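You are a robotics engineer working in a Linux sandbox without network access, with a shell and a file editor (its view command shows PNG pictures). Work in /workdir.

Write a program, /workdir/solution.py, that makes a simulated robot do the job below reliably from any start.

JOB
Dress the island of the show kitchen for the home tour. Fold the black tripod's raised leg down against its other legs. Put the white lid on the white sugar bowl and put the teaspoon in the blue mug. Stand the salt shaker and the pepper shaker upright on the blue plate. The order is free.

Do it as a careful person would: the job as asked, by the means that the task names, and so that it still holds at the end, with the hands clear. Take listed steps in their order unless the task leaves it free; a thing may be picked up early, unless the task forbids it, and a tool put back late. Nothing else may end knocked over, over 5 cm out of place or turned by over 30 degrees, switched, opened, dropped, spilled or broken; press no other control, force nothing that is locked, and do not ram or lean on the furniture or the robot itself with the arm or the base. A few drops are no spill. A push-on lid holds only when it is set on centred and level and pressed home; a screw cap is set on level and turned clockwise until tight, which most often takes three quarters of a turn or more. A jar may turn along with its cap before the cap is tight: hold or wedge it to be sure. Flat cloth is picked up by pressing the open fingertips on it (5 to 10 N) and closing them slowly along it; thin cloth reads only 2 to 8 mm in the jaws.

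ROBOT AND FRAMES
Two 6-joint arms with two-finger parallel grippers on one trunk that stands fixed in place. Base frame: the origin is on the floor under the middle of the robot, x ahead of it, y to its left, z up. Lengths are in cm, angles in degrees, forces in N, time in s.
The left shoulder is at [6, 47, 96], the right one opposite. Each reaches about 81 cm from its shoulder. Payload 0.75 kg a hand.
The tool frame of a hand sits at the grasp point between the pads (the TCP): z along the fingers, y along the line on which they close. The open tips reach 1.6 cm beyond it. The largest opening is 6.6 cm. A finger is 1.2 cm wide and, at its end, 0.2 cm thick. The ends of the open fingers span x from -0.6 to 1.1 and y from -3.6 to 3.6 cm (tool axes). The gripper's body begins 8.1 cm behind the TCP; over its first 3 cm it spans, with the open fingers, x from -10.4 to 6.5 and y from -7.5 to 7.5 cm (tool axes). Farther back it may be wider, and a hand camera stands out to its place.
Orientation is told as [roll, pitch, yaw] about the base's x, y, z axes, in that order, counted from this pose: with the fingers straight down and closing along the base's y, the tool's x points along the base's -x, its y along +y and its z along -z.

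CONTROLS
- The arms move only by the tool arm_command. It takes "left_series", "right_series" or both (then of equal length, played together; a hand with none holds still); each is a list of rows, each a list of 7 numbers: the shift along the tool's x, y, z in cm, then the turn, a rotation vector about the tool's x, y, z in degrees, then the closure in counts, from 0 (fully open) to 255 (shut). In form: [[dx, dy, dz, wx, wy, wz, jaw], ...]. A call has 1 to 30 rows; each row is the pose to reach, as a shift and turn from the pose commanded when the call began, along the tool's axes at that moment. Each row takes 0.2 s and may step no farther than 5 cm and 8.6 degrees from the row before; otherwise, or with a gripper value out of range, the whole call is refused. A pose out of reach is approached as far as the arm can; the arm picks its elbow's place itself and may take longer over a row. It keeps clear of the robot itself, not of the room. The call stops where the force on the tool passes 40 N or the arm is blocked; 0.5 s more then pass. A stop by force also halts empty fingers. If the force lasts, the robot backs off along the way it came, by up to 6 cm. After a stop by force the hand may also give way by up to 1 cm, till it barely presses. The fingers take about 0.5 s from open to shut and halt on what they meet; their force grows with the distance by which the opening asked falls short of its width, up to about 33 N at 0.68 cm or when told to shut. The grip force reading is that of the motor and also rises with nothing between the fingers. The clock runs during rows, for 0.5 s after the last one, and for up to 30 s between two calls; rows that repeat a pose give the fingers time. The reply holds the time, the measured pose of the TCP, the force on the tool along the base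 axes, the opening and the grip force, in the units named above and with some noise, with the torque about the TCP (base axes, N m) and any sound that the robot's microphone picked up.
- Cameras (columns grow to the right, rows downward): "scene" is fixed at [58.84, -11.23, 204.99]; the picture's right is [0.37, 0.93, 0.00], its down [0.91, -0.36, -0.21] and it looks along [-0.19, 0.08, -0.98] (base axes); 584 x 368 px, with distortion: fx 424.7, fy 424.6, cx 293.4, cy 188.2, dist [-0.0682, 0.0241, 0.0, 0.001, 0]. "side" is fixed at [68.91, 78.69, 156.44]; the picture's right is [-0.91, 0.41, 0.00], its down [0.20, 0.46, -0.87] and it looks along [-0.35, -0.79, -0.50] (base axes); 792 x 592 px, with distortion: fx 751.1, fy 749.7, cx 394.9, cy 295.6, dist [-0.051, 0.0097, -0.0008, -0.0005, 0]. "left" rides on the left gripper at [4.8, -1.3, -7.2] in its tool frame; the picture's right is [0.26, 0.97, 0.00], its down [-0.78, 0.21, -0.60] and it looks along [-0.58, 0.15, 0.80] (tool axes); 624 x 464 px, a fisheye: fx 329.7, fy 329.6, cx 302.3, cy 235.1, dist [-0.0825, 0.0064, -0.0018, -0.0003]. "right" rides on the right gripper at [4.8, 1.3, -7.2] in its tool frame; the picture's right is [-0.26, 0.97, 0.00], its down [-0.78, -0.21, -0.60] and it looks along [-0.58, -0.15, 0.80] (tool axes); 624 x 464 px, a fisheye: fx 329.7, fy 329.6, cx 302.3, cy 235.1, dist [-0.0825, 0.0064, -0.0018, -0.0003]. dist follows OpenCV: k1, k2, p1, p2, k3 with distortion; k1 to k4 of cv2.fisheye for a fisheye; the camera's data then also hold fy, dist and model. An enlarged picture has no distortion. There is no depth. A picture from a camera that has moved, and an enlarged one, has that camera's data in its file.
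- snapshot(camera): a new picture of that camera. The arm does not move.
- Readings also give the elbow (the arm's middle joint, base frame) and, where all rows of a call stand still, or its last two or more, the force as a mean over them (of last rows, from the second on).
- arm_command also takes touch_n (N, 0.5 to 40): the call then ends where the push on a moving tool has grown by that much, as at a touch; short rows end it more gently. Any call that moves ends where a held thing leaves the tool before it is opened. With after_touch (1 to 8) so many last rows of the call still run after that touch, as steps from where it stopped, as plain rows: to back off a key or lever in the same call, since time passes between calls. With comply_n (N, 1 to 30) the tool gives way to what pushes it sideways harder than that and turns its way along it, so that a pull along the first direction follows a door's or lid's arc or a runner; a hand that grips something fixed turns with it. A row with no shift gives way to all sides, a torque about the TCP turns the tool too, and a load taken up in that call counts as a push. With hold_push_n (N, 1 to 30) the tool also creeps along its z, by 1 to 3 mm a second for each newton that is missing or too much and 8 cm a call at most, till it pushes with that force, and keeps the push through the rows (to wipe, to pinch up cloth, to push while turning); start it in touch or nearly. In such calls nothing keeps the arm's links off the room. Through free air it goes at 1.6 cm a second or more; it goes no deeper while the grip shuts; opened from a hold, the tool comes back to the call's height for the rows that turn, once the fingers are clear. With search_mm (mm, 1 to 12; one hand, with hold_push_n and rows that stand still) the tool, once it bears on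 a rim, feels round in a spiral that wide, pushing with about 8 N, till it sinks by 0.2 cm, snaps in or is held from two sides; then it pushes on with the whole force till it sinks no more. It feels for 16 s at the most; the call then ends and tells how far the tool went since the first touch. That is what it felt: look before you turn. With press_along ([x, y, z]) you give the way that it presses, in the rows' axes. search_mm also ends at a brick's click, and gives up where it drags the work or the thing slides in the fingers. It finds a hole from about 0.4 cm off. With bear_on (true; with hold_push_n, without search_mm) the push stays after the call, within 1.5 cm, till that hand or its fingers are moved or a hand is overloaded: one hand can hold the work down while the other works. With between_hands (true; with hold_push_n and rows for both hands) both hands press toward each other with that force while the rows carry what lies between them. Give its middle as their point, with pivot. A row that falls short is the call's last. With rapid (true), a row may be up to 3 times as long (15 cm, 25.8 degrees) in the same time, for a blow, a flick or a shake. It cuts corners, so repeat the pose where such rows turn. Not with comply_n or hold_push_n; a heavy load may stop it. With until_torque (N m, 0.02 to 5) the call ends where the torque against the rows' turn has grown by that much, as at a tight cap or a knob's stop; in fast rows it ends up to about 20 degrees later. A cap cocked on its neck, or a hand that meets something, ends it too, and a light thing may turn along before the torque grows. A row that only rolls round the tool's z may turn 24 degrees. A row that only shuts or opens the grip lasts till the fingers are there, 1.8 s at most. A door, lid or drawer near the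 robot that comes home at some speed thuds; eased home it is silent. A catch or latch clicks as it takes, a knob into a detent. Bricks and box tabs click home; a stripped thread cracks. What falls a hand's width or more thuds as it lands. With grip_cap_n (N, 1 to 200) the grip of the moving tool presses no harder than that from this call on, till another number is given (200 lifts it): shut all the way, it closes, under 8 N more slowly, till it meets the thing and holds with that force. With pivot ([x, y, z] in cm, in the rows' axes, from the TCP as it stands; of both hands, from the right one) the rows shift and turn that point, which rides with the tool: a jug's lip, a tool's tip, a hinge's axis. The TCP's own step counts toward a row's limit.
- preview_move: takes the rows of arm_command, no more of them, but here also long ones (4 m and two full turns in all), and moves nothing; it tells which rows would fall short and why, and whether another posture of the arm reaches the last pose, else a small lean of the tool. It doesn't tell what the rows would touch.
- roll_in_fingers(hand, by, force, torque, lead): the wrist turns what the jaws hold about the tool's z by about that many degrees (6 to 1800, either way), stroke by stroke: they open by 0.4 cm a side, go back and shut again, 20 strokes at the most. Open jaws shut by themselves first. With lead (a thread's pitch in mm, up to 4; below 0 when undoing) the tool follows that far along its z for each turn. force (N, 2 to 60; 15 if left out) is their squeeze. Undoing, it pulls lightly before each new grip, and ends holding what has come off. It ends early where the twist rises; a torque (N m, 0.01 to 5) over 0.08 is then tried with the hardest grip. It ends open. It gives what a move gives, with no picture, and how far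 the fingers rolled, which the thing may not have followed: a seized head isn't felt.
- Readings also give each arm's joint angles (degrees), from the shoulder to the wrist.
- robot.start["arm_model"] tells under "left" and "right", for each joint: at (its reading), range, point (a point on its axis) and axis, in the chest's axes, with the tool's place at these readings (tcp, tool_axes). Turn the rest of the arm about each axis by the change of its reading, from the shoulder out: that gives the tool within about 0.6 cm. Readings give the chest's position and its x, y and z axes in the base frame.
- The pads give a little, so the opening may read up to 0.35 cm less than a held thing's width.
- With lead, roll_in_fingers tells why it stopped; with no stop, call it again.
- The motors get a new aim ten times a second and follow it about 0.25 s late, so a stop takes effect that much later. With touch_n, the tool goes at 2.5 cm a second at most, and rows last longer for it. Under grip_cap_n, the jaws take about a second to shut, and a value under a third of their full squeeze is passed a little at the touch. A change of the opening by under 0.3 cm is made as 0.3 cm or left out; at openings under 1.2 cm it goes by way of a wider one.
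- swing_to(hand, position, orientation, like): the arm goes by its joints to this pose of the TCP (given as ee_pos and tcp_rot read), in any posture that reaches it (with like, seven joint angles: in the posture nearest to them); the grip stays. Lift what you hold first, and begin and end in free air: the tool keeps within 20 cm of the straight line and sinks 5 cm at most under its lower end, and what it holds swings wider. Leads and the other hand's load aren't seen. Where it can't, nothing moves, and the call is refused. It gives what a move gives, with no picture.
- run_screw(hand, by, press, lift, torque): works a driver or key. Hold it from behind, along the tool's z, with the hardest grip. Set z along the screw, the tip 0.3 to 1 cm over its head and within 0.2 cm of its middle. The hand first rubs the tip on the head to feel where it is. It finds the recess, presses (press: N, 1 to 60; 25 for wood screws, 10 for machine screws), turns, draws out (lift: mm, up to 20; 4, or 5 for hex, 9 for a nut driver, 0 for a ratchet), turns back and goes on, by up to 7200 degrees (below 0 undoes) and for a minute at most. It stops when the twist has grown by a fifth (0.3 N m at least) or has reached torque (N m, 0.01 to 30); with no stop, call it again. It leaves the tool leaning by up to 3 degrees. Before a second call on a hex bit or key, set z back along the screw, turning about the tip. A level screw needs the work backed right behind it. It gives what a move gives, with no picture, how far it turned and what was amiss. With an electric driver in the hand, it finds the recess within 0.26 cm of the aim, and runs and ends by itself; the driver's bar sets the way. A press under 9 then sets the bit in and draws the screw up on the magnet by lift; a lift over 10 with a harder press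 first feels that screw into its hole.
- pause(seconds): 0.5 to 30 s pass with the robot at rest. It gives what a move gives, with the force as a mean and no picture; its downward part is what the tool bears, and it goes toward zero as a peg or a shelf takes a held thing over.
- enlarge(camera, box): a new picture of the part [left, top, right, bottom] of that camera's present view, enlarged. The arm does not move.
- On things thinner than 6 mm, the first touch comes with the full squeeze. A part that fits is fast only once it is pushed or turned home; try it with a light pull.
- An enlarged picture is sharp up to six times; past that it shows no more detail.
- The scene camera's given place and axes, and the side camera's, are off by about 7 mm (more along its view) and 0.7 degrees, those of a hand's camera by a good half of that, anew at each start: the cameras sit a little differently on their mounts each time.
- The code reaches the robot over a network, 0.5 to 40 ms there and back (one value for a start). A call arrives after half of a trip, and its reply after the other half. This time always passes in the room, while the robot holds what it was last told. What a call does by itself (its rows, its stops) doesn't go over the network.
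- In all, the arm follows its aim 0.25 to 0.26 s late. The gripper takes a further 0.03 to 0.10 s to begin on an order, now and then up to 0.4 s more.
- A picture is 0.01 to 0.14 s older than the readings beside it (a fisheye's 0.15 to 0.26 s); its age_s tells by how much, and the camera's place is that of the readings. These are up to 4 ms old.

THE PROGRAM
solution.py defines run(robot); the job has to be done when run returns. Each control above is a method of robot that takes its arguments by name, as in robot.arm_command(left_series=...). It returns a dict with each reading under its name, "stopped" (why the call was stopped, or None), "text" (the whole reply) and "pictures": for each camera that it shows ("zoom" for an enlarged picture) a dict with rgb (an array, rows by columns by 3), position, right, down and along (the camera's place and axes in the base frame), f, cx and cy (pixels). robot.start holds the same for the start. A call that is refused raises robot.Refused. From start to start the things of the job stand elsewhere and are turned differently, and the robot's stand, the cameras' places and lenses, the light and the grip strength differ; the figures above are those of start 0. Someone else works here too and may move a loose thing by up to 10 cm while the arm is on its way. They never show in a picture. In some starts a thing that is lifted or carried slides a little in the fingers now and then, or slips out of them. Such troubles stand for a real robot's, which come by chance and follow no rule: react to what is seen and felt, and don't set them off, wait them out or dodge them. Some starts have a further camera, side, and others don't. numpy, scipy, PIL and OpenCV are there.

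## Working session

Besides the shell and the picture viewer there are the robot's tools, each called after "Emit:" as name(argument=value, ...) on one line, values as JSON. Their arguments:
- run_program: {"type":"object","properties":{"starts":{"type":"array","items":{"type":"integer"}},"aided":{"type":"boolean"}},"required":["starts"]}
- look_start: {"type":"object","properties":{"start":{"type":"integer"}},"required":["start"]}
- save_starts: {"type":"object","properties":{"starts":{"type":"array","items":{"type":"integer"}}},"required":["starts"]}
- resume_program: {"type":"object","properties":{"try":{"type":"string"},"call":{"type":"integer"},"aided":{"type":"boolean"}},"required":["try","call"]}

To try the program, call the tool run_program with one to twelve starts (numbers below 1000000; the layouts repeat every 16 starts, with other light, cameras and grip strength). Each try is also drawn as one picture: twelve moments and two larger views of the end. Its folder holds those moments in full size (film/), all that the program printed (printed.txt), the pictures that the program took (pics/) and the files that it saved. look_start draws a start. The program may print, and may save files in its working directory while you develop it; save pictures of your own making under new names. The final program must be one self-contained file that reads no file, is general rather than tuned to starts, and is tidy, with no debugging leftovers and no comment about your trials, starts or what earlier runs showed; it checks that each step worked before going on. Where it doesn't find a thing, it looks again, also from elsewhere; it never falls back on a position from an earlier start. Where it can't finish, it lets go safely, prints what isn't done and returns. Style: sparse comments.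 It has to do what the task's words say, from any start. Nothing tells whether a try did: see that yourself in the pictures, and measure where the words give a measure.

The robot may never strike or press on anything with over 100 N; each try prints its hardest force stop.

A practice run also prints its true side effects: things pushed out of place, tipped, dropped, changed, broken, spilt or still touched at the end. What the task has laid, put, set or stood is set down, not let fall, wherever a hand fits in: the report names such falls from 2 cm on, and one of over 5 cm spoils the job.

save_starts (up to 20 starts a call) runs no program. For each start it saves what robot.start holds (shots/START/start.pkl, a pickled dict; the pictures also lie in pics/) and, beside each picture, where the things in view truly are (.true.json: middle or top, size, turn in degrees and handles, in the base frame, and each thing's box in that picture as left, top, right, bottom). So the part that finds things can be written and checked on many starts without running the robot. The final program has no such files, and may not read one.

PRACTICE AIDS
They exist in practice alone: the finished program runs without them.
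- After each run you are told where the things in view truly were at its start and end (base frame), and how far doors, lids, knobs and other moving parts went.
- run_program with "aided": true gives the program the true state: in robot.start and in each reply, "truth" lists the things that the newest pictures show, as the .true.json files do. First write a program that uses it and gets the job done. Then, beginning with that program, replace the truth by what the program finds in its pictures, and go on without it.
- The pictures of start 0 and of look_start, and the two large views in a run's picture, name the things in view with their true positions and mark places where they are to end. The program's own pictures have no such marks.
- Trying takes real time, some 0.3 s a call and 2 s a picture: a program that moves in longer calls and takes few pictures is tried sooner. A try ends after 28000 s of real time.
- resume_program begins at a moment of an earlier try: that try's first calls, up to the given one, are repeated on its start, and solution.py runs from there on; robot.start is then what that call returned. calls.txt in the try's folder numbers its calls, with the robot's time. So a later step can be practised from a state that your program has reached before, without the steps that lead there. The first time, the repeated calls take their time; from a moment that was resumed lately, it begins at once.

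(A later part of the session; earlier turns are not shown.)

Emit:
run_program(starts=[78,79,80,81,82,83,84,85,86,87,88,89])

```text
start 78: the program ran to its end; ended at 694 s after 337 calls; force stops 0; side effects: none; picture: runs/025_start78/film.png
truly, at the start (base frame, cm): third tripod leg middle [33.1, -2.3, 102.1], turned to 45.0 degrees (shut 0.0, open 52.0); sugar bowl lid middle [42.8, -11.6, 93.3], turned 46.0 degrees; sugar bowl middle [57.5, -13.0, 94.7], turned -68.0 degrees; teaspoon middle [31.7, -34.7, 92.2], turned 112.0 degrees; mug blue top [45.4, -27.7, 92.2], turned -74.0 degrees; pepper shaker middle [32.4, 19.6, 95.9], turned -154.0 degrees; side plate top [56.3, 29.7, 92.1], turned -15.0 degrees; salt shaker middle [33.5, 40.6, 95.9], turned -51.0 degrees; first tripod leg middle [30.4, 1.5, 93.0], turned to 7.7 degrees (shut 0.0, open 52.0); second tripod leg middle [30.8, -2.8, 92.8], turned to 2.2 degrees (shut 0.0, open 52.0); mug middle [45.9, -29.4, 96.2], turned -74.0 degrees; dial middle [57.5, -50.0, 96.3], turned to 0.0 degrees (shut 0.0, open 355.0); phone tripod middle [49.1, 1.0, 94.8], turned 97.0 degrees; kitchen timer middle [57.5, -50.0, 93.2], turned -90.0 degrees; tripod extension middle [54.0, 1.5, 95.1], slid to 0.0 (shut 0.0, open 15.0); price card middle [57.5, -66.0, 96.2], turned -93.0 degrees
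truly, at the end (base frame, cm): third tripod leg middle [30.5, -1.6, 95.2], turned to -0.0 degrees (shut 0.0, open 52.0); sugar bowl lid middle [57.6, -13.0, 99.1], turned 31.0 degrees; sugar bowl middle [57.5, -13.0, 94.7], turned -69.0 degrees; teaspoon middle [47.7, -27.2, 98.7], turned -168.0 degrees; mug blue top [45.4, -27.7, 92.2], turned -74.0 degrees; pepper shaker middle [54.9, 27.2, 96.5], turned -109.0 degrees; side plate top [56.3, 29.7, 92.1], turned -15.0 degrees; salt shaker middle [56.3, 32.6, 96.5], turned -51.0 degrees; price card middle [57.5, -66.0, 96.2], turned -93.0 degrees; dial middle [57.5, -50.0, 96.3], turned to 0.0 degrees (shut 0.0, open 355.0)
truly, parts that move: third tripod leg turns from 0 (shut) to 52 (open) degrees: 45 at the start, -0 to 45 on the way, -0 at the end; first tripod leg turns from 0 (shut) to 52 (open) degrees: 7.7 at the start, 7.3 to 7.7 on the way, 7.4 at the end; second tripod leg turns from 0 (shut) to 52 (open) degrees: 2.2 at the start, 0.9 to 2.2 on the way, 0.9 at the end; dial turns from 0 (shut) to 355 (open) degrees: 0 at the start, 0 to 0 on the way, 0 at the end; tripod extension slides from 0 (shut) to 150 (open) mm: 0 at the start, 0 to 0.1 on the way, 0 at the end; toaster cancel button slides from 0 (shut) to 2 (open) mm: -0 at the start, -0 to -0 on the way, -0 at the end; toaster browning dial turns from 0 (shut) to 250 (open) degrees: 100 at the start, 100 to 100 on the way, 100 at the end; tripod thumb screw turns from 0 (shut) to 120 (open) degrees: 0 at the start, 0 to 0 on the way, 0 at the end
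The island is dressed.

start 79: the program ran to its end; ended at 773 s after 356 calls; force stops 0; side effects: none; picture: runs/025_start79/film.png
truly, at the start (base frame, cm): third tripod leg middle [33.1, -2.3, 102.1], turned to 45.0 degrees (shut 0.0, open 52.0); sugar bowl lid middle [43.5, -11.2, 93.3], turned -44.0 degrees; sugar bowl middle [61.5, -12.2, 94.7], turned -109.0 degrees; teaspoon middle [42.2, -21.3, 92.2], turned 8.0 degrees; mug blue top [43.2, -34.8, 92.2], turned 88.0 degrees; pepper shaker middle [36.8, 23.2, 95.9], turned -55.0 degrees; side plate top [55.0, 29.7, 92.1], turned -25.0 degrees; salt shaker middle [32.1, 30.7, 95.9], turned -41.0 degrees; mug middle [43.2, -33.0, 96.2], turned 88.0 degrees; first tripod leg middle [30.4, 1.5, 93.0], turned to 7.7 degrees (shut 0.0, open 52.0); second tripod leg middle [30.8, -2.8, 92.8], turned to 2.2 degrees (shut 0.0, open 52.0); dial middle [57.5, -50.0, 96.3], turned to 0.0 degrees (shut 0.0, open 355.0); kitchen timer middle [57.5, -50.0, 93.2], turned -90.0 degrees; phone tripod middle [49.1, 1.0, 94.8], turned 97.0 degrees; price card middle [57.5, -66.0, 96.2], turned -93.0 degrees; tripod extension middle [54.0, 1.5, 95.1], slid to 0.0 (shut 0.0, open 15.0)
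truly, at the end (base frame, cm): third tripod leg middle [30.5, -1.5, 95.2], turned to -0.0 degrees (shut 0.0, open 52.0); sugar bowl lid middle [61.5, -12.2, 99.1], turned -58.0 degrees; sugar bowl middle [61.5, -12.2, 94.7], turned -109.0 degrees; teaspoon middle [43.1, -37.4, 98.8], turned 92.0 degrees; mug blue top [43.2, -34.8, 92.2], turned 89.0 degrees; pepper shaker middle [56.4, 32.3, 96.5], turned -58.0 degrees; side plate top [55.0, 29.7, 92.1], turned -25.0 degrees; salt shaker middle [52.6, 28.1, 96.5], turned -41.0 degrees; price card middle [57.5, -66.0, 96.2], turned -93.0 degrees; mug middle [43.2, -33.0, 96.2], turned 89.0 degrees; dial middle [57.5, -50.0, 96.3], turned to 0.0 degrees (shut 0.0, open 355.0)
truly, parts that move: third tripod leg turns from 0 (shut) to 52 (open) degrees: 45 at the start, 0 to 45 on the way, -0 at the end; first tripod leg turns from 0 (shut) to 52 (open) degrees: 7.7 at the start, 7.1 to 7.7 on the way, 7.1 at the end; second tripod leg turns from 0 (shut) to 52 (open) degrees: 2.2 at the start, 0.9 to 2.2 on the way, 0.9 at the end; dial turns from 0 (shut) to 355 (open) degrees: 0 at the start, 0 to 0 on the way, 0 at the end; tripod extension slides from 0 (shut) to 150 (open) mm: 0 at the start, 0 to 0.1 on the way, 0 at the end; toaster cancel button slides from 0 (shut) to 2 (open) mm: -0 at the start, -0 to -0 on the way, -0 at the end; toaster browning dial turns from 0 (shut) to 250 (open) degrees: 100 at the start, 100 to 100 on the way, 100 at the end; tripod thumb screw turns from 0 (shut) to 120 (open) degrees: 0 at the start, 0 to 0 on the way, 0 at the end
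Trying to put the lid on the bowl: the lid is not where it was
The island is dressed.

start 80: the program ran to its end; ended at 1052 s after 458 calls; force stops 1, the hardest at 40 N; side effects: none; picture: runs/025_start80/film.png
truly, at the start (base frame, cm): third tripod leg middle [38.1, -17.3, 102.1], turned to 45.0 degrees (shut 0.0, open 52.0); sugar bowl lid middle [36.6, -29.8, 93.3], turned 167.0 degrees; sugar bowl middle [54.8, -27.6, 94.7], turned 173.0 degrees; teaspoon middle [42.0, -42.8, 92.2], turned -65.0 degrees; mug blue top [53.1, -45.0, 92.2], turned -94.0 degrees; pepper shaker middle [38.8, 6.7, 95.9], turned -53.0 degrees; side plate top [65.4, 3.2, 92.1], turned 18.0 degrees; salt shaker middle [47.6, 23.3, 95.9], turned -103.0 degrees; second tripod leg middle [35.8, -17.8, 92.8], turned to 2.2 degrees (shut 0.0, open 52.0); first tripod leg middle [35.4, -13.5, 93.0], turned to 7.7 degrees (shut 0.0, open 52.0); phone tripod middle [54.1, -14.0, 94.8], turned 97.0 degrees; tripod extension middle [59.0, -13.5, 95.1], slid to 0.0 (shut 0.0, open 15.0); mug middle [53.0, -46.8, 96.2], turned -94.0 degrees
truly, at the end (base frame, cm): third tripod leg middle [35.5, -16.5, 95.2], turned to -0.0 degrees (shut 0.0, open 52.0); sugar bowl lid middle [54.7, -27.5, 99.1], turned 167.0 degrees; sugar bowl middle [54.8, -27.6, 94.7], turned 173.0 degrees; teaspoon middle [55.4, -44.5, 98.6], turned -166.0 degrees; mug blue top [53.1, -45.0, 92.2], turned -94.0 degrees; pepper shaker middle [66.8, 5.7, 96.5], turned 35.0 degrees; side plate top [65.4, 3.2, 92.1], turned 18.0 degrees; salt shaker middle [63.1, 1.9, 96.5], turned -118.0 degrees; mug middle [53.0, -46.8, 96.2], turned -94.0 degrees
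truly, parts that move: third tripod leg turns from 0 (shut) to 52 (open) degrees: 45 at the start, -0 to 45 on the way, -0 at the end; second tripod leg turns from 0 (shut) to 52 (open) degrees: 2.2 at the start, 1.1 to 2.2 on the way, 1.1 at the end; first tripod leg turns from 0 (shut) to 52 (open) degrees: 7.7 at the start, 7.1 to 7.7 on the way, 7.1 at the end; tripod extension slides from 0 (shut) to 150 (open) mm: 0 at the start, 0 to 0 on the way, 0 at the end; dial turns from 0 (shut) to 355 (open) degrees: 0 at the start, 0 to 0 on the way, 0 at the end; tripod thumb screw turns from 0 (shut) to 120 (open) degrees: 0 at the start, 0 to 0 on the way, 0 at the end; phone clamp jaw slides from 0 (shut) to 28 (open) mm: -0 at the start, -0 to -0 on the way, -0 at the end; tripod head turns from 0 (shut) to 85 (open) degrees: 85 at the start, 85 to 85 on the way, 85 at the end
Trying to stand the first shaker on the plate: the left arm stopped: stopped in row 4 (left hand): the force on the tool passed its limit at 40 N (the readings are from after the stop); the commanded pose is now the measured one
The island is dressed.

start 81: the program ran to its end; ended at 684 s after 332 calls; force stops 0; side effects: none; picture: runs/025_start81/film.png
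truly, at the start (base frame, cm): third tripod leg middle [33.1, -2.3, 102.1], turned to 45.0 degrees (shut 0.0, open 52.0); sugar bowl lid middle [35.0, -10.2, 93.3], turned -102.0 degrees; sugar bowl middle [65.8, -13.4, 94.7], turned -162.0 degrees; teaspoon middle [38.6, -25.4, 92.2], turned -60.0 degrees; mug blue top [42.0, -38.4, 92.2], turned -92.0 degrees; pepper shaker middle [31.2, 17.7, 95.9], turned 135.0 degrees; side plate top [62.7, 28.7, 92.1], turned 133.0 degrees; salt shaker middle [42.2, 34.9, 95.9], turned 15.0 degrees; mug middle [42.0, -40.2, 96.2], turned -92.0 degrees; dial middle [57.5, -50.0, 96.3], turned to 0.0 degrees (shut 0.0, open 355.0); kitchen timer middle [57.5, -50.0, 93.2], turned -90.0 degrees; price card middle [57.5, -66.0, 96.2], turned -93.0 degrees; slice of bread middle [63.3, -33.5, 92.8]; toaster cancel button middle [67.5, -50.0, 95.3], slid to -0.0 (shut 0.0, open 0.2); side plate middle [63.4, -33.5, 92.5], turned -90.0 degrees; toaster browning dial middle [67.2, -56.0, 95.3], turned to 100.0 degrees (shut 0.0, open 250.0)
truly, at the end (base frame, cm): third tripod leg middle [30.5, -1.5, 95.3], turned to -0.0 degrees (shut 0.0, open 52.0); sugar bowl lid middle [65.8, -13.5, 99.1], turned -101.0 degrees; sugar bowl middle [65.8, -13.4, 94.7], turned -162.0 degrees; teaspoon middle [41.9, -41.0, 98.8], turned 90.0 degrees; mug blue top [42.0, -38.4, 92.2], turned -92.0 degrees; pepper shaker middle [62.7, 25.8, 96.5], turned -165.0 degrees; side plate top [62.7, 28.7, 92.1], turned 133.0 degrees; salt shaker middle [61.3, 31.3, 96.5], turned 45.0 degrees; mug middle [42.0, -40.2, 96.2], turned -92.0 degrees; price card middle [57.5, -66.0, 96.2], turned -93.0 degrees; dial middle [57.5, -50.0, 96.3], turned to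 0.0 degrees (shut 0.0, open 355.0)
truly, parts that move: third tripod leg turns from 0 (shut) to 52 (open) degrees: 45 at the start, -0 to 45 on the way, -0 at the end; dial turns from 0 (shut) to 355 (open) degrees: 0 at the start, 0 to 0 on the way, 0 at the end; toaster cancel button slides from 0 (shut) to 2 (open) mm: -0 at the start, -0 to -0 on the way, -0 at the end; toaster browning dial turns from 0 (shut) to 250 (open) degrees: 100 at the start, 100 to 100 on the way, 100 at the end; tripod extension slides from 0 (shut) to 150 (open) mm: 0 at the start, 0 to 0.1 on the way, 0 at the end; tripod thumb screw turns from 0 (shut) to 120 (open) degrees: 0 at the start, 0 to 0 on the way, 0 at the end; first tripod leg turns from 0 (shut) to 52 (open) degrees: 7.7 at the start, 7.4 to 7.7 on the way, 7.4 at the end; phone clamp jaw slides from 0 (shut) to 28 (open) mm: -0 at the start, -0 to -0 on the way, -0 at the end
The island is dressed.

start 82: the program ran to its end; ended at 893 s after 392 calls; force stops 0; side effects: none; picture: runs/025_start82/film.png
truly, at the start (base frame, cm): third tripod leg middle [43.1, -2.3, 102.1], turned to 45.0 degrees (shut 0.0, open 52.0); sugar bowl lid middle [56.6, -13.0, 93.3], turned -152.0 degrees; sugar bowl middle [71.5, -12.8, 94.7], turned -53.0 degrees; teaspoon middle [42.9, -12.2, 92.2], turned 44.0 degrees; mug blue top [50.5, -35.7, 92.2], turned 149.0 degrees; pepper shaker middle [48.7, 17.5, 95.9], turned 35.0 degrees; side plate top [66.2, 27.5, 92.1], turned -161.0 degrees; salt shaker middle [48.2, 27.2, 95.9], turned 127.0 degrees; second tripod leg middle [40.8, -2.8, 92.8], turned to 2.2 degrees (shut 0.0, open 52.0); first tripod leg middle [40.4, 1.5, 93.0], turned to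 7.7 degrees (shut 0.0, open 52.0); mug middle [49.0, -34.8, 96.2], turned 149.0 degrees; phone tripod middle [59.1, 1.0, 94.8], turned 97.0 degrees
truly, at the end (base frame, cm): third tripod leg middle [40.5, -1.6, 95.3], turned to -0.0 degrees (shut 0.0, open 52.0); sugar bowl lid middle [71.5, -12.8, 99.1], turned -136.0 degrees; sugar bowl middle [71.5, -12.8, 94.7], turned -53.0 degrees; teaspoon middle [52.0, -37.5, 98.7], turned 135.0 degrees; mug blue top [50.5, -35.7, 92.2], turned 149.0 degrees; pepper shaker middle [67.7, 30.0, 96.5], turned 20.0 degrees; side plate top [66.2, 27.5, 92.1], turned -161.0 degrees; salt shaker middle [63.8, 26.2, 96.5], turned 97.0 degrees
truly, parts that move: third tripod leg turns from 0 (shut) to 52 (open) degrees: 45 at the start, -0 to 45 on the way, -0 at the end; second tripod leg turns from 0 (shut) to 52 (open) degrees: 2.2 at the start, 1.3 to 2.2 on the way, 1.3 at the end; first tripod leg turns from 0 (shut) to 52 (open) degrees: 7.7 at the start, 7.7 to 7.7 on the way, 7.7 at the end; tripod extension slides from 0 (shut) to 150 (open) mm: 0 at the start, 0 to 0.1 on the way, 0.1 at the end; tripod thumb screw turns from 0 (shut) to 120 (open) degrees: 0 at the start, 0 to 0 on the way, 0 at the end; phone clamp jaw slides from 0 (shut) to 28 (open) mm: -0 at the start, -0 to -0 on the way, -0 at the end; tripod head turns from 0 (shut) to 85 (open) degrees: 85 at the start, 85 to 85 on the way, 85 at the end; dial turns from 0 (shut) to 355 (open) degrees: 0 at the start, 0 to 0 on the way, 0 at the end
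Trying to put the lid on the bowl: the right arm stopped: stopped in row 6 (right hand): the held thing left the tool; the commanded pose is now the measured one
Trying to put the lid on the bowl: the right arm stopped: stopped in row 1 (right hand): the held thing left the tool; the commanded pose is now the measured one
The island is dressed.

start 83: the program ran to its end; ended at 749 s after 352 calls; force stops 0; side effects: none; picture: runs/025_start83/film.png
truly, at the start (base frame, cm): third tripod leg middle [33.1, 7.7, 102.1], turned to 45.0 degrees (shut 0.0, open 52.0); sugar bowl lid middle [44.3, -8.6, 93.3], turned 86.0 degrees; sugar bowl middle [58.4, -4.4, 94.7], turned 122.0 degrees; teaspoon middle [31.9, -11.2, 92.2], turned -89.0 degrees; mug blue top [45.8, -27.3, 92.2], turned 145.0 degrees; pepper shaker middle [45.7, 36.5, 95.9], turned 72.0 degrees; side plate top [63.0, 28.4, 92.1], turned -89.0 degrees; salt shaker middle [44.9, 45.6, 95.9], turned 50.0 degrees; first tripod leg middle [30.4, 11.5, 93.0], turned to 7.7 degrees (shut 0.0, open 52.0); mug middle [44.3, -26.3, 96.2], turned 145.0 degrees; second tripod leg middle [30.8, 7.2, 92.8], turned to 2.2 degrees (shut 0.0, open 52.0); dial middle [57.5, -40.0, 96.3], turned to 0.0 degrees (shut 0.0, open 355.0); price card middle [57.5, -56.0, 96.2], turned -93.0 degrees; kitchen timer middle [57.5, -40.0, 93.2], turned -90.0 degrees; phone tripod middle [49.1, 11.0, 94.8], turned 97.0 degrees; tripod extension middle [54.0, 11.5, 95.1], slid to 0.0 (shut 0.0, open 15.0)
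truly, at the end (base frame, cm): third tripod leg middle [30.5, 8.2, 95.2], turned to -0.0 degrees (shut 0.0, open 52.0); sugar bowl lid middle [58.4, -4.4, 99.1], turned 93.0 degrees; sugar bowl middle [58.4, -4.4, 94.7], turned 122.0 degrees; teaspoon middle [45.0, -26.0, 98.2], turned -62.0 degrees; mug blue top [45.8, -27.3, 92.2], turned 145.0 degrees; pepper shaker middle [65.5, 29.8, 96.5], turned 44.0 degrees; side plate top [63.0, 28.4, 92.1], turned -89.0 degrees; salt shaker middle [60.1, 28.1, 96.5], turned 8.0 degrees; price card middle [57.5, -56.0, 96.2], turned -93.0 degrees
truly, parts that move: third tripod leg turns from 0 (shut) to 52 (open) degrees: 45 at the start, -0 to 45 on the way, -0 at the end; first tripod leg turns from 0 (shut) to 52 (open) degrees: 7.7 at the start, 7.7 to 8.2 on the way, 7.9 at the end; second tripod leg turns from 0 (shut) to 52 (open) degrees: 2.2 at the start, 0.1 to 2.2 on the way, 0.1 at the end; dial turns from 0 (shut) to 355 (open) degrees: 0 at the start, 0 to 0 on the way, 0 at the end; tripod extension slides from 0 (shut) to 150 (open) mm: 0 at the start, 0 to 0.1 on the way, 0.1 at the end; toaster browning dial turns from 0 (shut) to 250 (open) degrees: 100 at the start, 100 to 100 on the way, 100 at the end; toaster cancel button slides from 0 (shut) to 2 (open) mm: -0 at the start, -0 to -0 on the way, -0 at the end; tripod thumb screw turns from 0 (shut) to 120 (open) degrees: 0 at the start, 0 to 0 on the way, 0 at the end
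Trying to put the lid on the bowl: the right arm stopped: stopped in row 1 (right hand): the held thing left the tool; the commanded pose is now the measured one
The island is dressed.

start 84: the program ran to its end; ended at 693 s after 314 calls; force stops 0; side effects: none; picture: runs/025_start84/film.png
truly, at the start (base frame, cm): third tripod leg middle [43.1, -12.3, 102.1], turned to 45.0 degrees (shut 0.0, open 52.0); sugar bowl lid middle [54.9, -22.1, 93.3], turned 86.0 degrees; sugar bowl middle [71.6, -26.6, 94.7], turned 10.0 degrees; teaspoon middle [42.6, -32.7, 92.2], turned -79.0 degrees; mug blue top [54.7, -38.7, 92.2], turned -60.0 degrees; pepper shaker middle [46.7, 6.7, 95.9], turned 39.0 degrees; side plate top [66.1, 11.4, 92.1], turned -111.0 degrees; salt shaker middle [47.8, 26.2, 95.9], turned -112.0 degrees; second tripod leg middle [40.8, -12.8, 92.8], turned to 2.2 degrees (shut 0.0, open 52.0); first tripod leg middle [40.4, -8.5, 93.0], turned to 7.7 degrees (shut 0.0, open 52.0); mug middle [55.6, -40.3, 96.2], turned -60.0 degrees; phone tripod middle [59.1, -9.0, 94.8], turned 97.0 degrees
truly, at the end (base frame, cm): third tripod leg middle [40.5, -11.6, 95.3], turned to -0.0 degrees (shut 0.0, open 52.0); sugar bowl lid middle [71.6, -26.7, 99.1], turned 101.0 degrees; sugar bowl middle [71.6, -26.6, 94.7], turned 11.0 degrees; teaspoon middle [56.4, -37.0, 98.7], turned -138.0 degrees; mug blue top [54.7, -38.7, 92.2], turned -60.0 degrees; pepper shaker middle [68.7, 12.6, 96.5], turned 84.0 degrees; side plate top [66.1, 11.4, 92.1], turned -111.0 degrees; salt shaker middle [63.2, 11.4, 96.5], turned -142.0 degrees
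truly, parts that move: third tripod leg turns from 0 (shut) to 52 (open) degrees: 45 at the start, -0 to 45 on the way, -0 at the end; second tripod leg turns from 0 (shut) to 52 (open) degrees: 2.2 at the start, 1.2 to 2.2 on the way, 1.2 at the end; first tripod leg turns from 0 (shut) to 52 (open) degrees: 7.7 at the start, 7.6 to 7.7 on the way, 7.6 at the end; tripod extension slides from 0 (shut) to 150 (open) mm: 0 at the start, 0 to 0 on the way, 0 at the end; tripod thumb screw turns from 0 (shut) to 120 (open) degrees: 0 at the start, 0 to 0 on the way, 0 at the end; phone clamp jaw slides from 0 (shut) to 28 (open) mm: -0 at the start, -0 to -0 on the way, -0 at the end; tripod head turns from 0 (shut) to 85 (open) degrees: 85 at the start, 85 to 85 on the way, 85 at the end; dial turns from 0 (shut) to 355 (open) degrees: 0 at the start, 0 to 0 on the way, 0 at the end
The island is dressed.

start 85: the program ran to its end; ended at 670 s after 290 calls; force stops 0; side effects: none; picture: runs/025_start85/film.png
truly, at the start (base frame, cm): third tripod leg middle [33.1, -12.3, 102.1], turned to 45.0 degrees (shut 0.0, open 52.0); sugar bowl lid middle [40.0, -25.0, 93.3], turned -48.0 degrees; sugar bowl middle [64.6, -24.6, 94.7], turned 42.0 degrees; teaspoon middle [33.2, -43.2, 92.2], turned -97.0 degrees; mug blue top [44.2, -45.1, 92.2], turned -109.0 degrees; pepper shaker middle [36.0, 4.7, 95.9], turned -12.0 degrees; side plate top [62.2, 18.5, 92.1], turned 176.0 degrees; salt shaker middle [42.2, 33.5, 95.9], turned -130.0 degrees; second tripod leg middle [30.8, -12.8, 92.8], turned to 2.2 degrees (shut 0.0, open 52.0); first tripod leg middle [30.4, -8.5, 93.0], turned to 7.7 degrees (shut 0.0, open 52.0); phone tripod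 middle [49.1, -9.0, 94.8], turned 97.0 degrees; mug middle [43.6, -46.8, 96.2], turned -109.0 degrees; tripod extension middle [54.0, -8.5, 95.1], slid to 0.0 (shut 0.0, open 15.0)
truly, at the end (base frame, cm): third tripod leg middle [30.5, -11.6, 95.3], turned to -0.0 degrees (shut 0.0, open 52.0); sugar bowl lid middle [64.6, -24.5, 99.1], turned -32.0 degrees; sugar bowl middle [64.6, -24.6, 94.7], turned 42.0 degrees; teaspoon middle [46.4, -44.5, 98.7], turned -166.0 degrees; mug blue top [44.2, -45.1, 92.2], turned -109.0 degrees; pepper shaker middle [65.1, 18.4, 96.5], turned 63.0 degrees; side plate top [62.2, 18.5, 92.1], turned 176.0 degrees; salt shaker middle [59.5, 18.3, 96.5], turned -175.0 degrees; mug middle [43.6, -46.8, 96.2], turned -109.0 degrees; dial middle [57.5, -60.0, 96.3], turned to 0.0 degrees (shut 0.0, open 355.0); price card middle [57.5, -76.0, 96.2], turned -93.0 degrees; kitchen timer middle [57.5, -60.0, 93.2], turned -90.0 degrees
truly, parts that move: third tripod leg turns from 0 (shut) to 52 (open) degrees: 45 at the start, -0 to 45 on the way, -0 at the end; second tripod leg turns from 0 (shut) to 52 (open) degrees: 2.2 at the start, 1.3 to 2.2 on the way, 1.3 at the end; first tripod leg turns from 0 (shut) to 52 (open) degrees: 7.7 at the start, 7.6 to 7.7 on the way, 7.6 at the end; tripod extension slides from 0 (shut) to 150 (open) mm: 0 at the start, 0 to 0.1 on the way, 0.1 at the end; dial turns from 0 (shut) to 355 (open) degrees: 0 at the start, 0 to 0 on the way, 0 at the end; tripod thumb screw turns from 0 (shut) to 120 (open) degrees: 0 at the start, 0 to 0 on the way, 0 at the end; phone clamp jaw slides from 0 (shut) to 28 (open) mm: -0 at the start, -0 to -0 on the way, -0 at the end; tripod head turns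 from 0 (shut) to 85 (open) degrees: 85 at the start, 85 to 85 on the way, 85 at the end
The island is dressed.

start 86: the program ran to its end; ended at 710 s after 308 calls; force stops 0; side effects: none; picture: runs/025_start86/film.png
truly, at the start (base frame, cm): third tripod leg middle [33.1, -2.3, 102.1], turned to 45.0 degrees (shut 0.0, open 52.0); sugar bowl lid middle [35.1, -11.0, 93.3], turned -137.0 degrees; sugar bowl middle [64.6, -14.1, 94.7], turned -94.0 degrees; teaspoon middle [36.7, -26.8, 92.2], turned -58.0 degrees; mug blue top [47.7, -38.8, 92.2], turned -95.0 degrees; pepper shaker middle [32.4, 17.9, 95.9], turned -85.0 degrees; side plate top [54.3, 33.0, 92.1], turned -8.0 degrees; salt shaker middle [31.7, 26.2, 95.9], turned -53.0 degrees; mug middle [47.5, -40.6, 96.2], turned -95.0 degrees; dial middle [57.5, -50.0, 96.3], turned to 0.0 degrees (shut 0.0, open 355.0); kitchen timer middle [57.5, -50.0, 93.2], turned -90.0 degrees; side plate middle [54.3, 33.0, 92.5], turned -8.0 degrees; price card middle [57.5, -66.0, 96.2], turned -93.0 degrees; slice of bread middle [63.3, -33.5, 92.8]; toaster cancel button middle [67.5, -50.0, 95.3], slid to -0.0 (shut 0.0, open 0.2); side plate middle [63.4, -33.5, 92.5], turned -90.0 degrees
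truly, at the end (base frame, cm): third tripod leg middle [30.5, -1.5, 95.2], turned to -0.0 degrees (shut 0.0, open 52.0); sugar bowl lid middle [64.7, -14.2, 99.1], turned 150.0 degrees; sugar bowl middle [64.6, -14.1, 94.7], turned -94.0 degrees; teaspoon middle [50.0, -38.4, 98.7], turned -167.0 degrees; mug blue top [47.7, -38.8, 92.2], turned -95.0 degrees; pepper shaker middle [54.4, 35.9, 96.5], turned -70.0 degrees; side plate top [54.3, 33.0, 92.1], turned -8.0 degrees; salt shaker middle [52.9, 30.8, 96.5], turned -54.0 degrees; price card middle [57.5, -66.0, 96.2], turned -93.0 degrees; mug middle [47.5, -40.6, 96.2], turned -95.0 degrees; dial middle [57.5, -50.0, 96.3], turned to 0.0 degrees (shut 0.0, open 355.0); kitchen timer middle [57.5, -50.0, 93.2], turned -90.0 degrees
truly, parts that move: third tripod leg turns from 0 (shut) to 52 (open) degrees: 45 at the start, -0 to 45 on the way, -0 at the end; dial turns from 0 (shut) to 355 (open) degrees: 0 at the start, 0 to 0 on the way, 0 at the end; toaster cancel button slides from 0 (shut) to 2 (open) mm: -0 at the start, -0 to -0 on the way, -0 at the end; toaster browning dial turns from 0 (shut) to 250 (open) degrees: 100 at the start, 100 to 100 on the way, 100 at the end; tripod extension slides from 0 (shut) to 150 (open) mm: 0 at the start, 0 to 0 on the way, 0 at the end; tripod thumb screw turns from 0 (shut) to 120 (open) degrees: 0 at the start, 0 to 0 on the way, 0 at the end; first tripod leg turns from 0 (shut) to 52 (open) degrees: 7.7 at the start, 7.1 to 7.7 on the way, 7.1 at the end; phone clamp jaw slides from 0 (shut) to 28 (open) mm: -0 at the start, -0 to -0 on the way, -0 at the end
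Trying to put the lid on the bowl: the lid is not where it was
The island is dressed.

start 87: the program ran to its end; ended at 755 s after 328 calls; force stops 0; side effects: none; picture: runs/025_start87/film.png
truly, at the start (base frame, cm): third tripod leg middle [38.1, 2.7, 102.1], turned to 45.0 degrees (shut 0.0, open 52.0); sugar bowl lid middle [55.7, -9.6, 93.3], turned -1.0 degrees; sugar bowl middle [70.5, -9.9, 94.7], turned 163.0 degrees; teaspoon middle [37.9, -6.1, 92.2], turned -117.0 degrees; mug blue top [51.3, -25.6, 92.2], turned -116.0 degrees; pepper shaker middle [43.9, 23.8, 95.9], turned 72.0 degrees; side plate top [62.4, 30.2, 92.1], turned 8.0 degrees; salt shaker middle [36.2, 24.9, 95.9], turned -59.0 degrees; first tripod leg middle [35.4, 6.5, 93.0], turned to 7.7 degrees (shut 0.0, open 52.0); second tripod leg middle [35.8, 2.2, 92.8], turned to 2.2 degrees (shut 0.0, open 52.0); mug middle [50.5, -27.2, 96.2], turned -116.0 degrees; phone tripod middle [54.1, 6.0, 94.8], turned 97.0 degrees; dial middle [62.5, -45.0, 96.3], turned to 0.0 degrees (shut 0.0, open 355.0); kitchen timer middle [62.5, -45.0, 93.2], turned -90.0 degrees; price card middle [62.5, -61.0, 96.2], turned -93.0 degrees; tripod extension middle [59.0, 6.5, 95.1], slid to 0.0 (shut 0.0, open 15.0)
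truly, at the end (base frame, cm): third tripod leg middle [35.5, 3.4, 95.4], turned to 0.7 degrees (shut 0.0, open 52.0); sugar bowl lid middle [70.4, -9.9, 99.1], turned 29.0 degrees; sugar bowl middle [70.5, -9.9, 94.7], turned 163.0 degrees; teaspoon middle [50.5, -23.0, 98.9], turned -69.0 degrees; mug blue top [51.3, -25.6, 92.2], turned -116.0 degrees; pepper shaker middle [62.4, 27.3, 96.5], turned 115.0 degrees; side plate top [62.4, 30.2, 92.1], turned 8.0 degrees; salt shaker middle [61.0, 32.7, 96.5], turned -16.0 degrees
truly, parts that move: third tripod leg turns from 0 (shut) to 52 (open) degrees: 45 at the start, 0.7 to 45 on the way, 0.7 at the end; first tripod leg turns from 0 (shut) to 52 (open) degrees: 7.7 at the start, 7.5 to 7.7 on the way, 7.5 at the end; second tripod leg turns from 0 (shut) to 52 (open) degrees: 2.2 at the start, 1.2 to 2.2 on the way, 1.2 at the end; dial turns from 0 (shut) to 355 (open) degrees: 0 at the start, 0 to 0 on the way, 0 at the end; tripod extension slides from 0 (shut) to 150 (open) mm: 0 at the start, 0 to 0 on the way, 0 at the end; tripod thumb screw turns from 0 (shut) to 120 (open) degrees: 0 at the start, 0 to 0 on the way, 0 at the end; phone clamp jaw slides from 0 (shut) to 28 (open) mm: -0 at the start, -0 to -0 on the way, -0 at the end; tripod head turns from 0 (shut) to 85 (open) degrees: 85 at the start, 85 to 85 on the way, 85 at the end
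The island is dressed.

start 88: the program ran to its end; ended at 850 s after 395 calls; force stops 0; side effects: none; picture: runs/025_start88/film.png
truly, at the start (base frame, cm): third tripod leg middle [38.1, -7.3, 102.1], turned to 45.0 degrees (shut 0.0, open 52.0); sugar bowl lid middle [44.0, -18.0, 93.3], turned -90.0 degrees; sugar bowl middle [68.4, -19.2, 94.7], turned 34.0 degrees; teaspoon middle [38.4, -36.0, 92.2], turned -112.0 degrees; pepper shaker middle [44.4, 13.5, 95.9], turned -33.0 degrees; side plate top [62.5, 22.4, 92.1], turned -60.0 degrees; salt shaker middle [42.3, 33.7, 95.9], turned 169.0 degrees; second tripod leg middle [35.8, -7.8, 92.8], turned to 2.2 degrees (shut 0.0, open 52.0); first tripod leg middle [35.4, -3.5, 93.0], turned to 7.7 degrees (shut 0.0, open 52.0); phone tripod middle [54.1, -4.0, 94.8], turned 97.0 degrees; mug middle [50.1, -35.4, 96.2], turned -121.0 degrees; tripod extension middle [59.0, -3.5, 95.1], slid to 0.0 (shut 0.0, open 15.0)
truly, at the end (base frame, cm): third tripod leg middle [35.5, -6.5, 95.3], turned to -0.0 degrees (shut 0.0, open 52.0); sugar bowl lid middle [68.4, -19.1, 99.1], turned -90.0 degrees; sugar bowl middle [68.4, -19.2, 94.7], turned 34.0 degrees; teaspoon middle [52.4, -33.2, 98.2], turned -131.0 degrees; mug blue top [51.0, -33.8, 92.2], turned -121.0 degrees; pepper shaker middle [64.0, 25.0, 96.5], turned -48.0 degrees; side plate top [62.5, 22.4, 92.1], turned -60.0 degrees; salt shaker middle [59.7, 22.4, 96.5], turned 139.0 degrees
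truly, parts that move: third tripod leg turns from 0 (shut) to 52 (open) degrees: 45 at the start, -0 to 45 on the way, -0 at the end; second tripod leg turns from 0 (shut) to 52 (open) degrees: 2.2 at the start, 1.3 to 2.2 on the way, 1.3 at the end; first tripod leg turns from 0 (shut) to 52 (open) degrees: 7.7 at the start, 7.3 to 7.7 on the way, 7.3 at the end; tripod extension slides from 0 (shut) to 150 (open) mm: 0 at the start, 0 to 0 on the way, 0 at the end; tripod thumb screw turns from 0 (shut) to 120 (open) degrees: 0 at the start, 0 to 0 on the way, 0 at the end; phone clamp jaw slides from 0 (shut) to 28 (open) mm: -0 at the start, -0 to -0 on the way, -0 at the end; tripod head turns from 0 (shut) to 85 (open) degrees: 85 at the start, 85 to 85 on the way, 85 at the end; dial turns from 0 (shut) to 355 (open) degrees: 0 at the start, 0 to 0 on the way, 0 at the end
Trying to put the teaspoon in the mug: the teaspoon is not where it was
The island is dressed.

start 89: the program ran to its end; ended at 677 s after 311 calls; force stops 0; side effects: none; picture: runs/025_start89/film.png
truly, at the start (base frame, cm): third tripod leg middle [38.1, -7.3, 102.1], turned to 45.0 degrees (shut 0.0, open 52.0); sugar bowl lid middle [44.8, -15.6, 93.3], turned -124.0 degrees; sugar bowl middle [70.4, -16.9, 94.7], turned -168.0 degrees; teaspoon middle [38.1, -33.6, 92.2], turned 30.0 degrees; mug blue top [52.2, -29.3, 92.2], turned -81.0 degrees; pepper shaker middle [40.7, 18.6, 95.9], turned -20.0 degrees; side plate top [57.8, 28.4, 92.1], turned 103.0 degrees; salt shaker middle [41.7, 32.0, 95.9], turned -134.0 degrees; mug middle [52.5, -31.1, 96.2], turned -81.0 degrees; dial middle [62.5, -55.0, 96.3], turned to 0.0 degrees (shut 0.0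, open 355.0); kitchen timer middle [62.5, -55.0, 93.2], turned -90.0 degrees; side plate middle [57.8, 28.4, 92.5], turned 103.0 degrees; price card middle [62.5, -71.0, 96.2], turned -93.0 degrees
truly, at the end (base frame, cm): third tripod leg middle [35.5, -6.5, 95.2], turned to -0.0 degrees (shut 0.0, open 52.0); sugar bowl lid middle [70.4, -16.9, 99.1], turned -123.0 degrees; sugar bowl middle [70.4, -16.9, 94.7], turned -168.0 degrees; teaspoon middle [50.4, -27.4, 98.8], turned -45.0 degrees; mug blue top [52.2, -29.3, 92.2], turned -81.0 degrees; pepper shaker middle [57.8, 31.3, 96.5], turned -5.0 degrees; side plate top [57.8, 28.4, 92.1], turned 103.0 degrees; salt shaker middle [56.5, 26.0, 96.5], turned -104.0 degrees
truly, parts that move: third tripod leg turns from 0 (shut) to 52 (open) degrees: 45 at the start, -0 to 45 on the way, -0 at the end; dial turns from 0 (shut) to 355 (open) degrees: 0 at the start, 0 to 0 on the way, 0 at the end; first tripod leg turns from 0 (shut) to 52 (open) degrees: 7.7 at the start, 7.4 to 7.7 on the way, 7.4 at the end; tripod extension slides from 0 (shut) to 150 (open) mm: 0 at the start, 0 to 0.1 on the way, 0 at the end; tripod thumb screw turns from 0 (shut) to 120 (open) degrees: 0 at the start, 0 to 0 on the way, 0 at the end; second tripod leg turns from 0 (shut) to 52 (open) degrees: 2.2 at the start, 1.1 to 2.2 on the way, 1.1 at the end; phone clamp jaw slides from 0 (shut) to 28 (open) mm: -0 at the start, -0 to -0 on the way, -0 at the end; tripod head turns from 0 (shut) to 85 (open) degrees: 85 at the start, 85 to 85 on the way, 85 at the end
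The island is dressed.
```

```bash
cd /workdir/runs; grep -v "jaw\|SURVEY" 025_start80/log.txt | cut -c1-230 | awk '/PLAN shaker/{f=1} f' | head -90
```

```text
1426/ 486 PLAN shaker plate ('left', np.float64(10.8), 61)
1457/ 541    follow l 38 at [42.1  10.03 99.03] err [ 0.05 -0.03 -0.1 ] q [-27  43  56 -58 101 106] F [ 8 -2  6] gap 6.6
1464/ 541   confirm shaker #45,46 [0.69 0.62] shift [0.02 0.01] 0.0
1466/ 544    follow l 6 at [39.95  7.96 97.54] err [0.11 0.12 0.15] q [-30  42  62 -58  97 108] F [ 23 -12  -1] gap 6.6
1466/ 545    follow l 1 at [39.8   7.92 97.35] err [-0.04  0.08 -0.03] q [-30  42  62 -59  96 108] F [ 7 -2  6] gap 6.6
1470/ 545   confirm shaker #47 [0.71] shift [-0.04 -0.02] 0.0
1472/ 548    follow l 6 at [38.97  6.93 96.97] err [ 0.04 -0.02  0.26] q [-31  41  64 -59  95 109] F [ 24 -13  -1] gap 6.6
1473/ 549    follow l 1 at [38.93  7.04 96.48] err [-0.    0.09 -0.23] q [-31  41  64 -59  94 109] F [ 6 -2  6] gap 6.6
1473/ 550    follow l 1 at [38.82  6.99 96.46] err [-0.12  0.04 -0.24] q [-31  42  64 -59  95 109] F [-15  11   0] gap 6.6
1475/ 551    follow l 1 at [39.01  6.8  96.83] err [ 0.07 -0.15  0.12] q [-31  42  63 -59  95 109] F [-2  2 -6] gap 6.6
1478/ 551   confirm shaker #48 [0.66] shift [0.01 0.04] 0.0
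1483/ 557    follow l 5 at [38.89  6.83 98.59] err [-0.17  0.09 -0.2 ] q [-32  40  62 -59  96 106] F [ 2 -1 -9] gap 3.62
1497/ 557   held shaker #49,50 [0.41 0.4 ] -> [0.74 0.57] moved [ 0.14 -0.13  0.04] turn 0.0 at [38.8   6.89 93.2 ] axis [ 0.01 -0.01  1.  ] gap 3.62
1498/ 557 DELIVER [66.95  5.84 92.1 ] 9.0 26
1502/ 561    follow l 3 at [41.53  6.86 98.65] err [ 0.19  0.11 -0.19] q [-30  40  63 -60  90 104] F [ 26 -14  -2] gap 3.62
1504/ 563    follow l 3 at [44.83  6.65 99.24] err [-0.17  0.02  0.02] q [-28  39  64 -62  82  99] F [ 24 -12  -2] gap 3.62
1505/ 564    follow l 3 at [48.61  6.49 99.55] err [-0.05 -0.02 -0.05] q [-27  38  64 -64  74  94] F [ 19 -10  -3] gap 3.62
1507/ 566    follow l 3 at [ 50.87   6.51 100.85] err [-0.23  0.08 -0.62] q [-26  37  63 -63  68  88] F [-2  1 -9] gap 3.62
1508/ 567    follow l 3 at [ 54.77   6.33 101.58] err [ 0.01  0.03 -0.14] q [-26  38  61 -62  59  81] F [-22  12  -3] gap 3.62
1510/ 569    follow l 3 at [ 58.4    6.05 101.57] err [-0.03 -0.13 -0.15] q [-27  39  59 -58  48  71] F [-24  13  -4] gap 3.62
1511/ 570    follow l 3 at [ 62.02   6.08 101.92] err [-0.07  0.01  0.2 ] q [-28  41  55 -49  39  58] F [-21  13  -3] gap 3.62
1521/ 580    follow l 3 at [ 65.66   5.75 102.04] err [-0.1  -0.19  0.32] q [-30  46  45 -32  34  35] F [ 7 -4  5] gap 3.62
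1527/ 585    follow l 2 at [ 67.24   6.04 101.13] err [ 0.27  0.14 -0.36] q [-30  50  41 -26  33  27] F [ 9 -4  4] gap 3.62
1539/ 585   held shaker #51,52 [0.59 0.59] -> [0.72 0.58] moved [ 0.1   0.03 -0.06] turn 0.0 at [67.3   5.97 95.68] axis [0.   0.01 1.  ] gap 3.62
1541/ 585   confirm plate #53,54 [0.92 0.93] shift [-0.04 -0.02] 0.0
1545/ 589 TROUBLE in command the left arm stopped: stopped in row 4 (left hand): the force on the tool passed its limit at 40 N (the readings are from after the stop); the commanded pose is now the measured one
1547/ 589 DELIVER [42.87  2.88 91.7 ] 0.6 23
1556/ 598    follow l 3 at [ 64.5    5.45 102.43] err [-0.16 -0.05  0.66] q [-30  44  49 -41  34  45] F [ 20 -11   2] gap 3.62
1562/ 605    follow l 3 at [ 60.99   4.78 102.4 ] err [ 0.17 -0.27  0.63] q [-29  42  53 -52  42  61] F [ 4 -4 -1] gap 3.62
1565/ 608    follow l 3 at [ 57.05   4.71 101.13] err [ 0.08  0.1  -0.64] q [-28  40  59 -60  50  75] F [ 26 -15  -2] gap 3.62
1567/ 609    follow l 3 at [ 53.06   4.36 101.88] err [-0.07  0.2   0.13] q [-28  39  59 -62  61  81] F [14 -9 -3] gap 3.62
1568/ 611    follow l 3 at [ 50.01   3.59 101.35] err [ 0.08 -0.19  0.43] q [-29  39  59 -63  68  87] F [ 6 -4  4] gap 3.62
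1570/ 612    follow l 3 at [48.1   3.8  99.45] err [0.09 0.24 0.1 ] q [-29  41  60 -64  72  92] F [ 4 -2  4] gap 3.59
1572/ 614    follow l 3 at [43.98  3.02 98.94] err [-0.18 -0.09 -0.1 ] q [-32  42  59 -63  81  95] F [-22  15  -4] gap 3.59
1573/ 615    follow l 2 at [43.02  2.99 99.  ] err [0.14 0.02 0.05] q [-32  43  58 -62  84  98] F [-6  4  0] gap 3.59
1584/ 615   held shaker #55,56 [0.18 0.37] -> [0.69 0.48] moved [-0.03  0.1  -0.21] turn 0.0 at [43.05  2.99 93.33] axis [-0.01  0.    1.  ] gap 3.59
1587/ 619    follow l 3 at [42.88  2.84 98.46] err [-0.03 -0.02  0.  ] q [-32  43  58 -62  83  98] F [ 7 -3  4] gap 3.59
1601/ 619   held shaker #57,58 [0.63 0.42] -> [0.69 0.45] moved [-0.   -0.01 -0.03] turn 0.0 at [42.88  2.85 92.79] axis [-0.01 -0.    1.  ] gap 3.59
1603/ 623    follow l 1 at [42.88  2.96 98.31] err [-0.03  0.08 -0.17] q [-32  43  58 -62  84  98] F [-25  14  -3] gap 3.59
1605/ 625    follow l 6 at [43.03  2.86 97.36] err [ 0.12 -0.02  0.08] q [-32  44  59 -62  83  99] F [ 6 -3  3] gap 3.59
1622/ 625   held shaker #59,60 [0.68 0.38] -> [0.69 0.4 ] moved [ 0.01 -0.    0.  ] turn 0.0 at [42.99  2.87 91.68] axis [ 0. -0.  1.] gap 3.59
1622/ 625   SET_DOWN True apart 0.13
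1627/ 632    follow l 8 at [45.09  6.53 99.54] err [-0.08 -0.11 -0.16] q [-28  43  57 -62  88  98] F [-4  1 -9] gap 5.58
1631/ 637    follow l 8 at [ 47.26  10.38 102.11] err [-0.03  0.04  0.19] q [-23  43  52 -62  95  96] F [-7  2  0] gap 5.58
1632/ 639    follow l 2 at [ 47.37  10.39 104.59] err [ 0.11  0.02 -0.18] q [-23  42  48 -62  97  92] F [ -4   0 -10] gap 5.58
1647/ 658    follow l 37 at [ 23.21  63.91 118.53] err [ 0.21 -0.09  0.53] q [ 45 -17  83  -1 115  -1] F [11  8 12] gap 5.58
1816/ 659 PLAN shaker plate ('left', np.float64(10.7), 61)
1840/ 711    follow l 40 at [45.23  6.8  99.77] err [-0.08  0.08  0.64] q [-28  42  57 -62  88  98] F [ 7 -2  6] gap 6.58
1850/ 711   confirm shaker #62,63 [0.66 0.45] shift [-0.07 -0.05] 0.0
1852/ 715    follow l 6 at [43.67  3.86 97.74] err [ 0.   -0.09  0.35] q [-31  44  58 -62  84  99] F [-3  2  3] gap 6.58
1853/ 716    follow l 2 at [43.79  3.8  97.63] err [ 0.12 -0.15  0.24] q [-31  44  58 -63  84  99] F [-2 -1  5] gap 6.58
1855/ 717    follow l 2 at [43.61  3.98 97.57] err [-0.06  0.04  0.19] q [-31  44  59 -63  84  99] F [ 23 -14  -2] gap 6.58
1855/ 718    follow l 1 at [43.6   4.02 97.55] err [-0.07  0.08  0.17] q [-31  44  59 -63  84  99] F [12 -8 -4] gap 6.58
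1862/ 718   confirm shaker #64 [0.65] shift [ 0.02 -0.  ] 0.0
1864/ 721    follow l 6 at [43.18  3.03 96.54] err [ 0.1   0.15 -0.17] q [-32  44  59 -63  82  99] F [-6  6  3] gap 6.58
1865/ 723    follow l 1 at [43.39  2.75 97.12] err [ 0.3  -0.14  0.41] q [-32  44  58 -63  82 100] F [-5  3 -7] gap 6.58
1866/ 724    follow l 3 at [43.03  2.87 96.79] err [-0.05 -0.01  0.08] q [-32  44  59 -63  83 100] F [ 24 -16  -2] gap 6.58
1873/ 724   confirm shaker #65 [0.72] shift [-0.02  0.06] 0.0
1877/ 729    follow l 5 at [42.83  2.77 98.14] err [-0.01 -0.09 -0.37] q [-32  43  58 -63  83  98] F [-2  2 -9] gap 3.64
1892/ 729   held shaker #66,67 [0.44 0.61] -> [0.77 0.44] moved [-0.14  0.1   0.01] turn 0.0 at [42.83  2.86 92.97] axis [ 0. -0.  1.] gap 3.64
1893/ 729 DELIVER [66.96  5.84 92.1 ] 9.3 23
1896/ 734    follow l 3 at [45.42  3.07 98.54] err [ 0.04 -0.02 -0.  ] q [-31  42  59 -63  78  95] F [ 26 -15  -2] gap 3.64
1897/ 735    follow l 3 at [49.15  3.73 98.96] err [-0.05  0.16 -0.01] q [-29  40  62 -64  69  90] F [ 26 -15  -3] gap 3.64
1899/ 737    follow l 3 at [ 51.03   3.79 100.35] err [-0.08 -0.02 -0.21] q [-29  40  60 -63  65  85] F [ -1   1 -10] gap 3.64
1901/ 738    follow l 3 at [ 54.39   4.09 101.52] err [ 0.1  -0.12 -0.02] q [-28  40  58 -61  58  79] F [-3  1 -9] gap 3.64
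1903/ 740    follow l 3 at [ 58.11   4.59 101.31] err [-0.   -0.1  -0.23] q [-29  40  57 -57  48  70] F [-23  13  -4] gap 3.64
1907/ 743    follow l 3 at [ 61.98   5.23 101.86] err [0.04 0.06 0.32] q [-29  42  53 -50  39  58] F [-5  3  1] gap 3.64
1915/ 752    follow l 3 at [ 65.74   5.89 100.95] err [-0.02  0.24 -0.59] q [-30  47  45 -33  34  37] F [-27  14  -4] gap 3.64
1919/ 757    follow l 2 at [ 66.99   5.69 100.75] err [-0.05 -0.12 -0.53] q [-30  50  41 -26  33  28] F [ 6 -2  4] gap 3.64
1928/ 757   held shaker #68,69 [0.73 0.56] -> [0.79 0.37] moved [ 0.    0.08 -0.02] turn 0.0 at [66.87  5.8  95.56] axis [ 0.01 -0.    1.  ] gap 3.64
1929/ 757   confirm plate #70,71 [0.93 0.92] shift [-0.05  0.  ] 0.0
1934/ 761    follow l 4 at [66.96  5.63 98.57] err [-0.08 -0.1   0.18] q [-31  50  44 -29  29  31] F [ 8 -4  5] gap 3.64
1936/ 763    follow l 1 at [67.23  5.76 98.83] err [0.19 0.03 0.44] q [-30  50  44 -30  29  32] F [16 -9  3] gap 3.64
1938/ 766    follow l 2 at [66.93  5.92 98.26] err [-0.11  0.2  -0.13] q [-30  50  46 -30  28  33] F [10 -6  0] gap 3.64
1940/ 767    follow l 1 at [66.75  5.77 98.16] err [-0.28  0.05 -0.23] q [-31  50  46 -29  28  32] F [-20  11  -1] gap 3.64
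1948/ 767   held shaker #72,73 [0.81 0.45] -> [0.82 0.44] moved [ 0.   -0.    0.01] turn 0.0 at [66.67  5.94 92.98] axis [ 0.   -0.01  1.  ] gap 3.64
1950/ 767   confirm plate #74,75 [0.94 0.94] shift [-0.   -0.01] 0.0
1954/ 772    follow l 2 at [66.8   5.76 97.91] err [-0.23  0.03 -0.47] q [-30  50  46 -30  29  32] F [-17   9  -1] gap 3.64
1958/ 776    follow l 3 at [66.9   5.6  97.92] err [-0.13 -0.13 -0.46] q [-31  50  45 -29  28  31] F [-8  3  3] gap 3.64
1959/ 777    follow l 2 at [66.84  5.6  98.02] err [-0.19 -0.13 -0.36] q [-31  50  45 -30  29  32] F [ 2 -3 -8] gap 3.64
1960/ 778    follow l 2 at [66.88  5.75 98.47] err [-0.15  0.02  0.09] q [-31  50  45 -29  29  31] F [  1  -1 -10] gap 3.64
1963/ 781    follow l 7 at [66.87  5.76 97.25] err [-0.16  0.03  0.07] q [-30  50  46 -32  27  34] F [ 6 -3  8] gap 3.64
1972/ 781   held shaker #76,77 [0.77 0.48] -> [0.81 0.51] moved [ 0.   -0.01 -0.03] turn 0.0 at [66.76  5.86 92.05] axis [ 0.01 -0.    1.  ] gap 3.64
1974/ 781   confirm plate #78,79 [0.91 0.93] shift [-0.03 -0.02] 0.0
1974/ 781   SET_DOWN True apart 0.20
1985/ 800    follow l 8 at [63.61  8.82 99.47] err [-0.17 -0.   -0.18] q [-29  38  64 -40  24  43] F [16 -8 -4] gap 5.64
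1987/ 801    follow l 4 at [ 63.67   8.88 104.58] err [0.06 0.06 0.02] q [-29  36  58 -31  31  33] F [-3  0 -8] gap 5.64
1994/ 811    follow l 41 at [ 23.    64.14 117.87] err [-0.    0.14 -0.13] q [ 45 -18  85  -1 113  -2] F [8 8 8] gap 5.64
2066/ 811 PLAN shaker plate None
2067/ 811 PLAN shaker None ('left', np.float64(7.0), 44)
```

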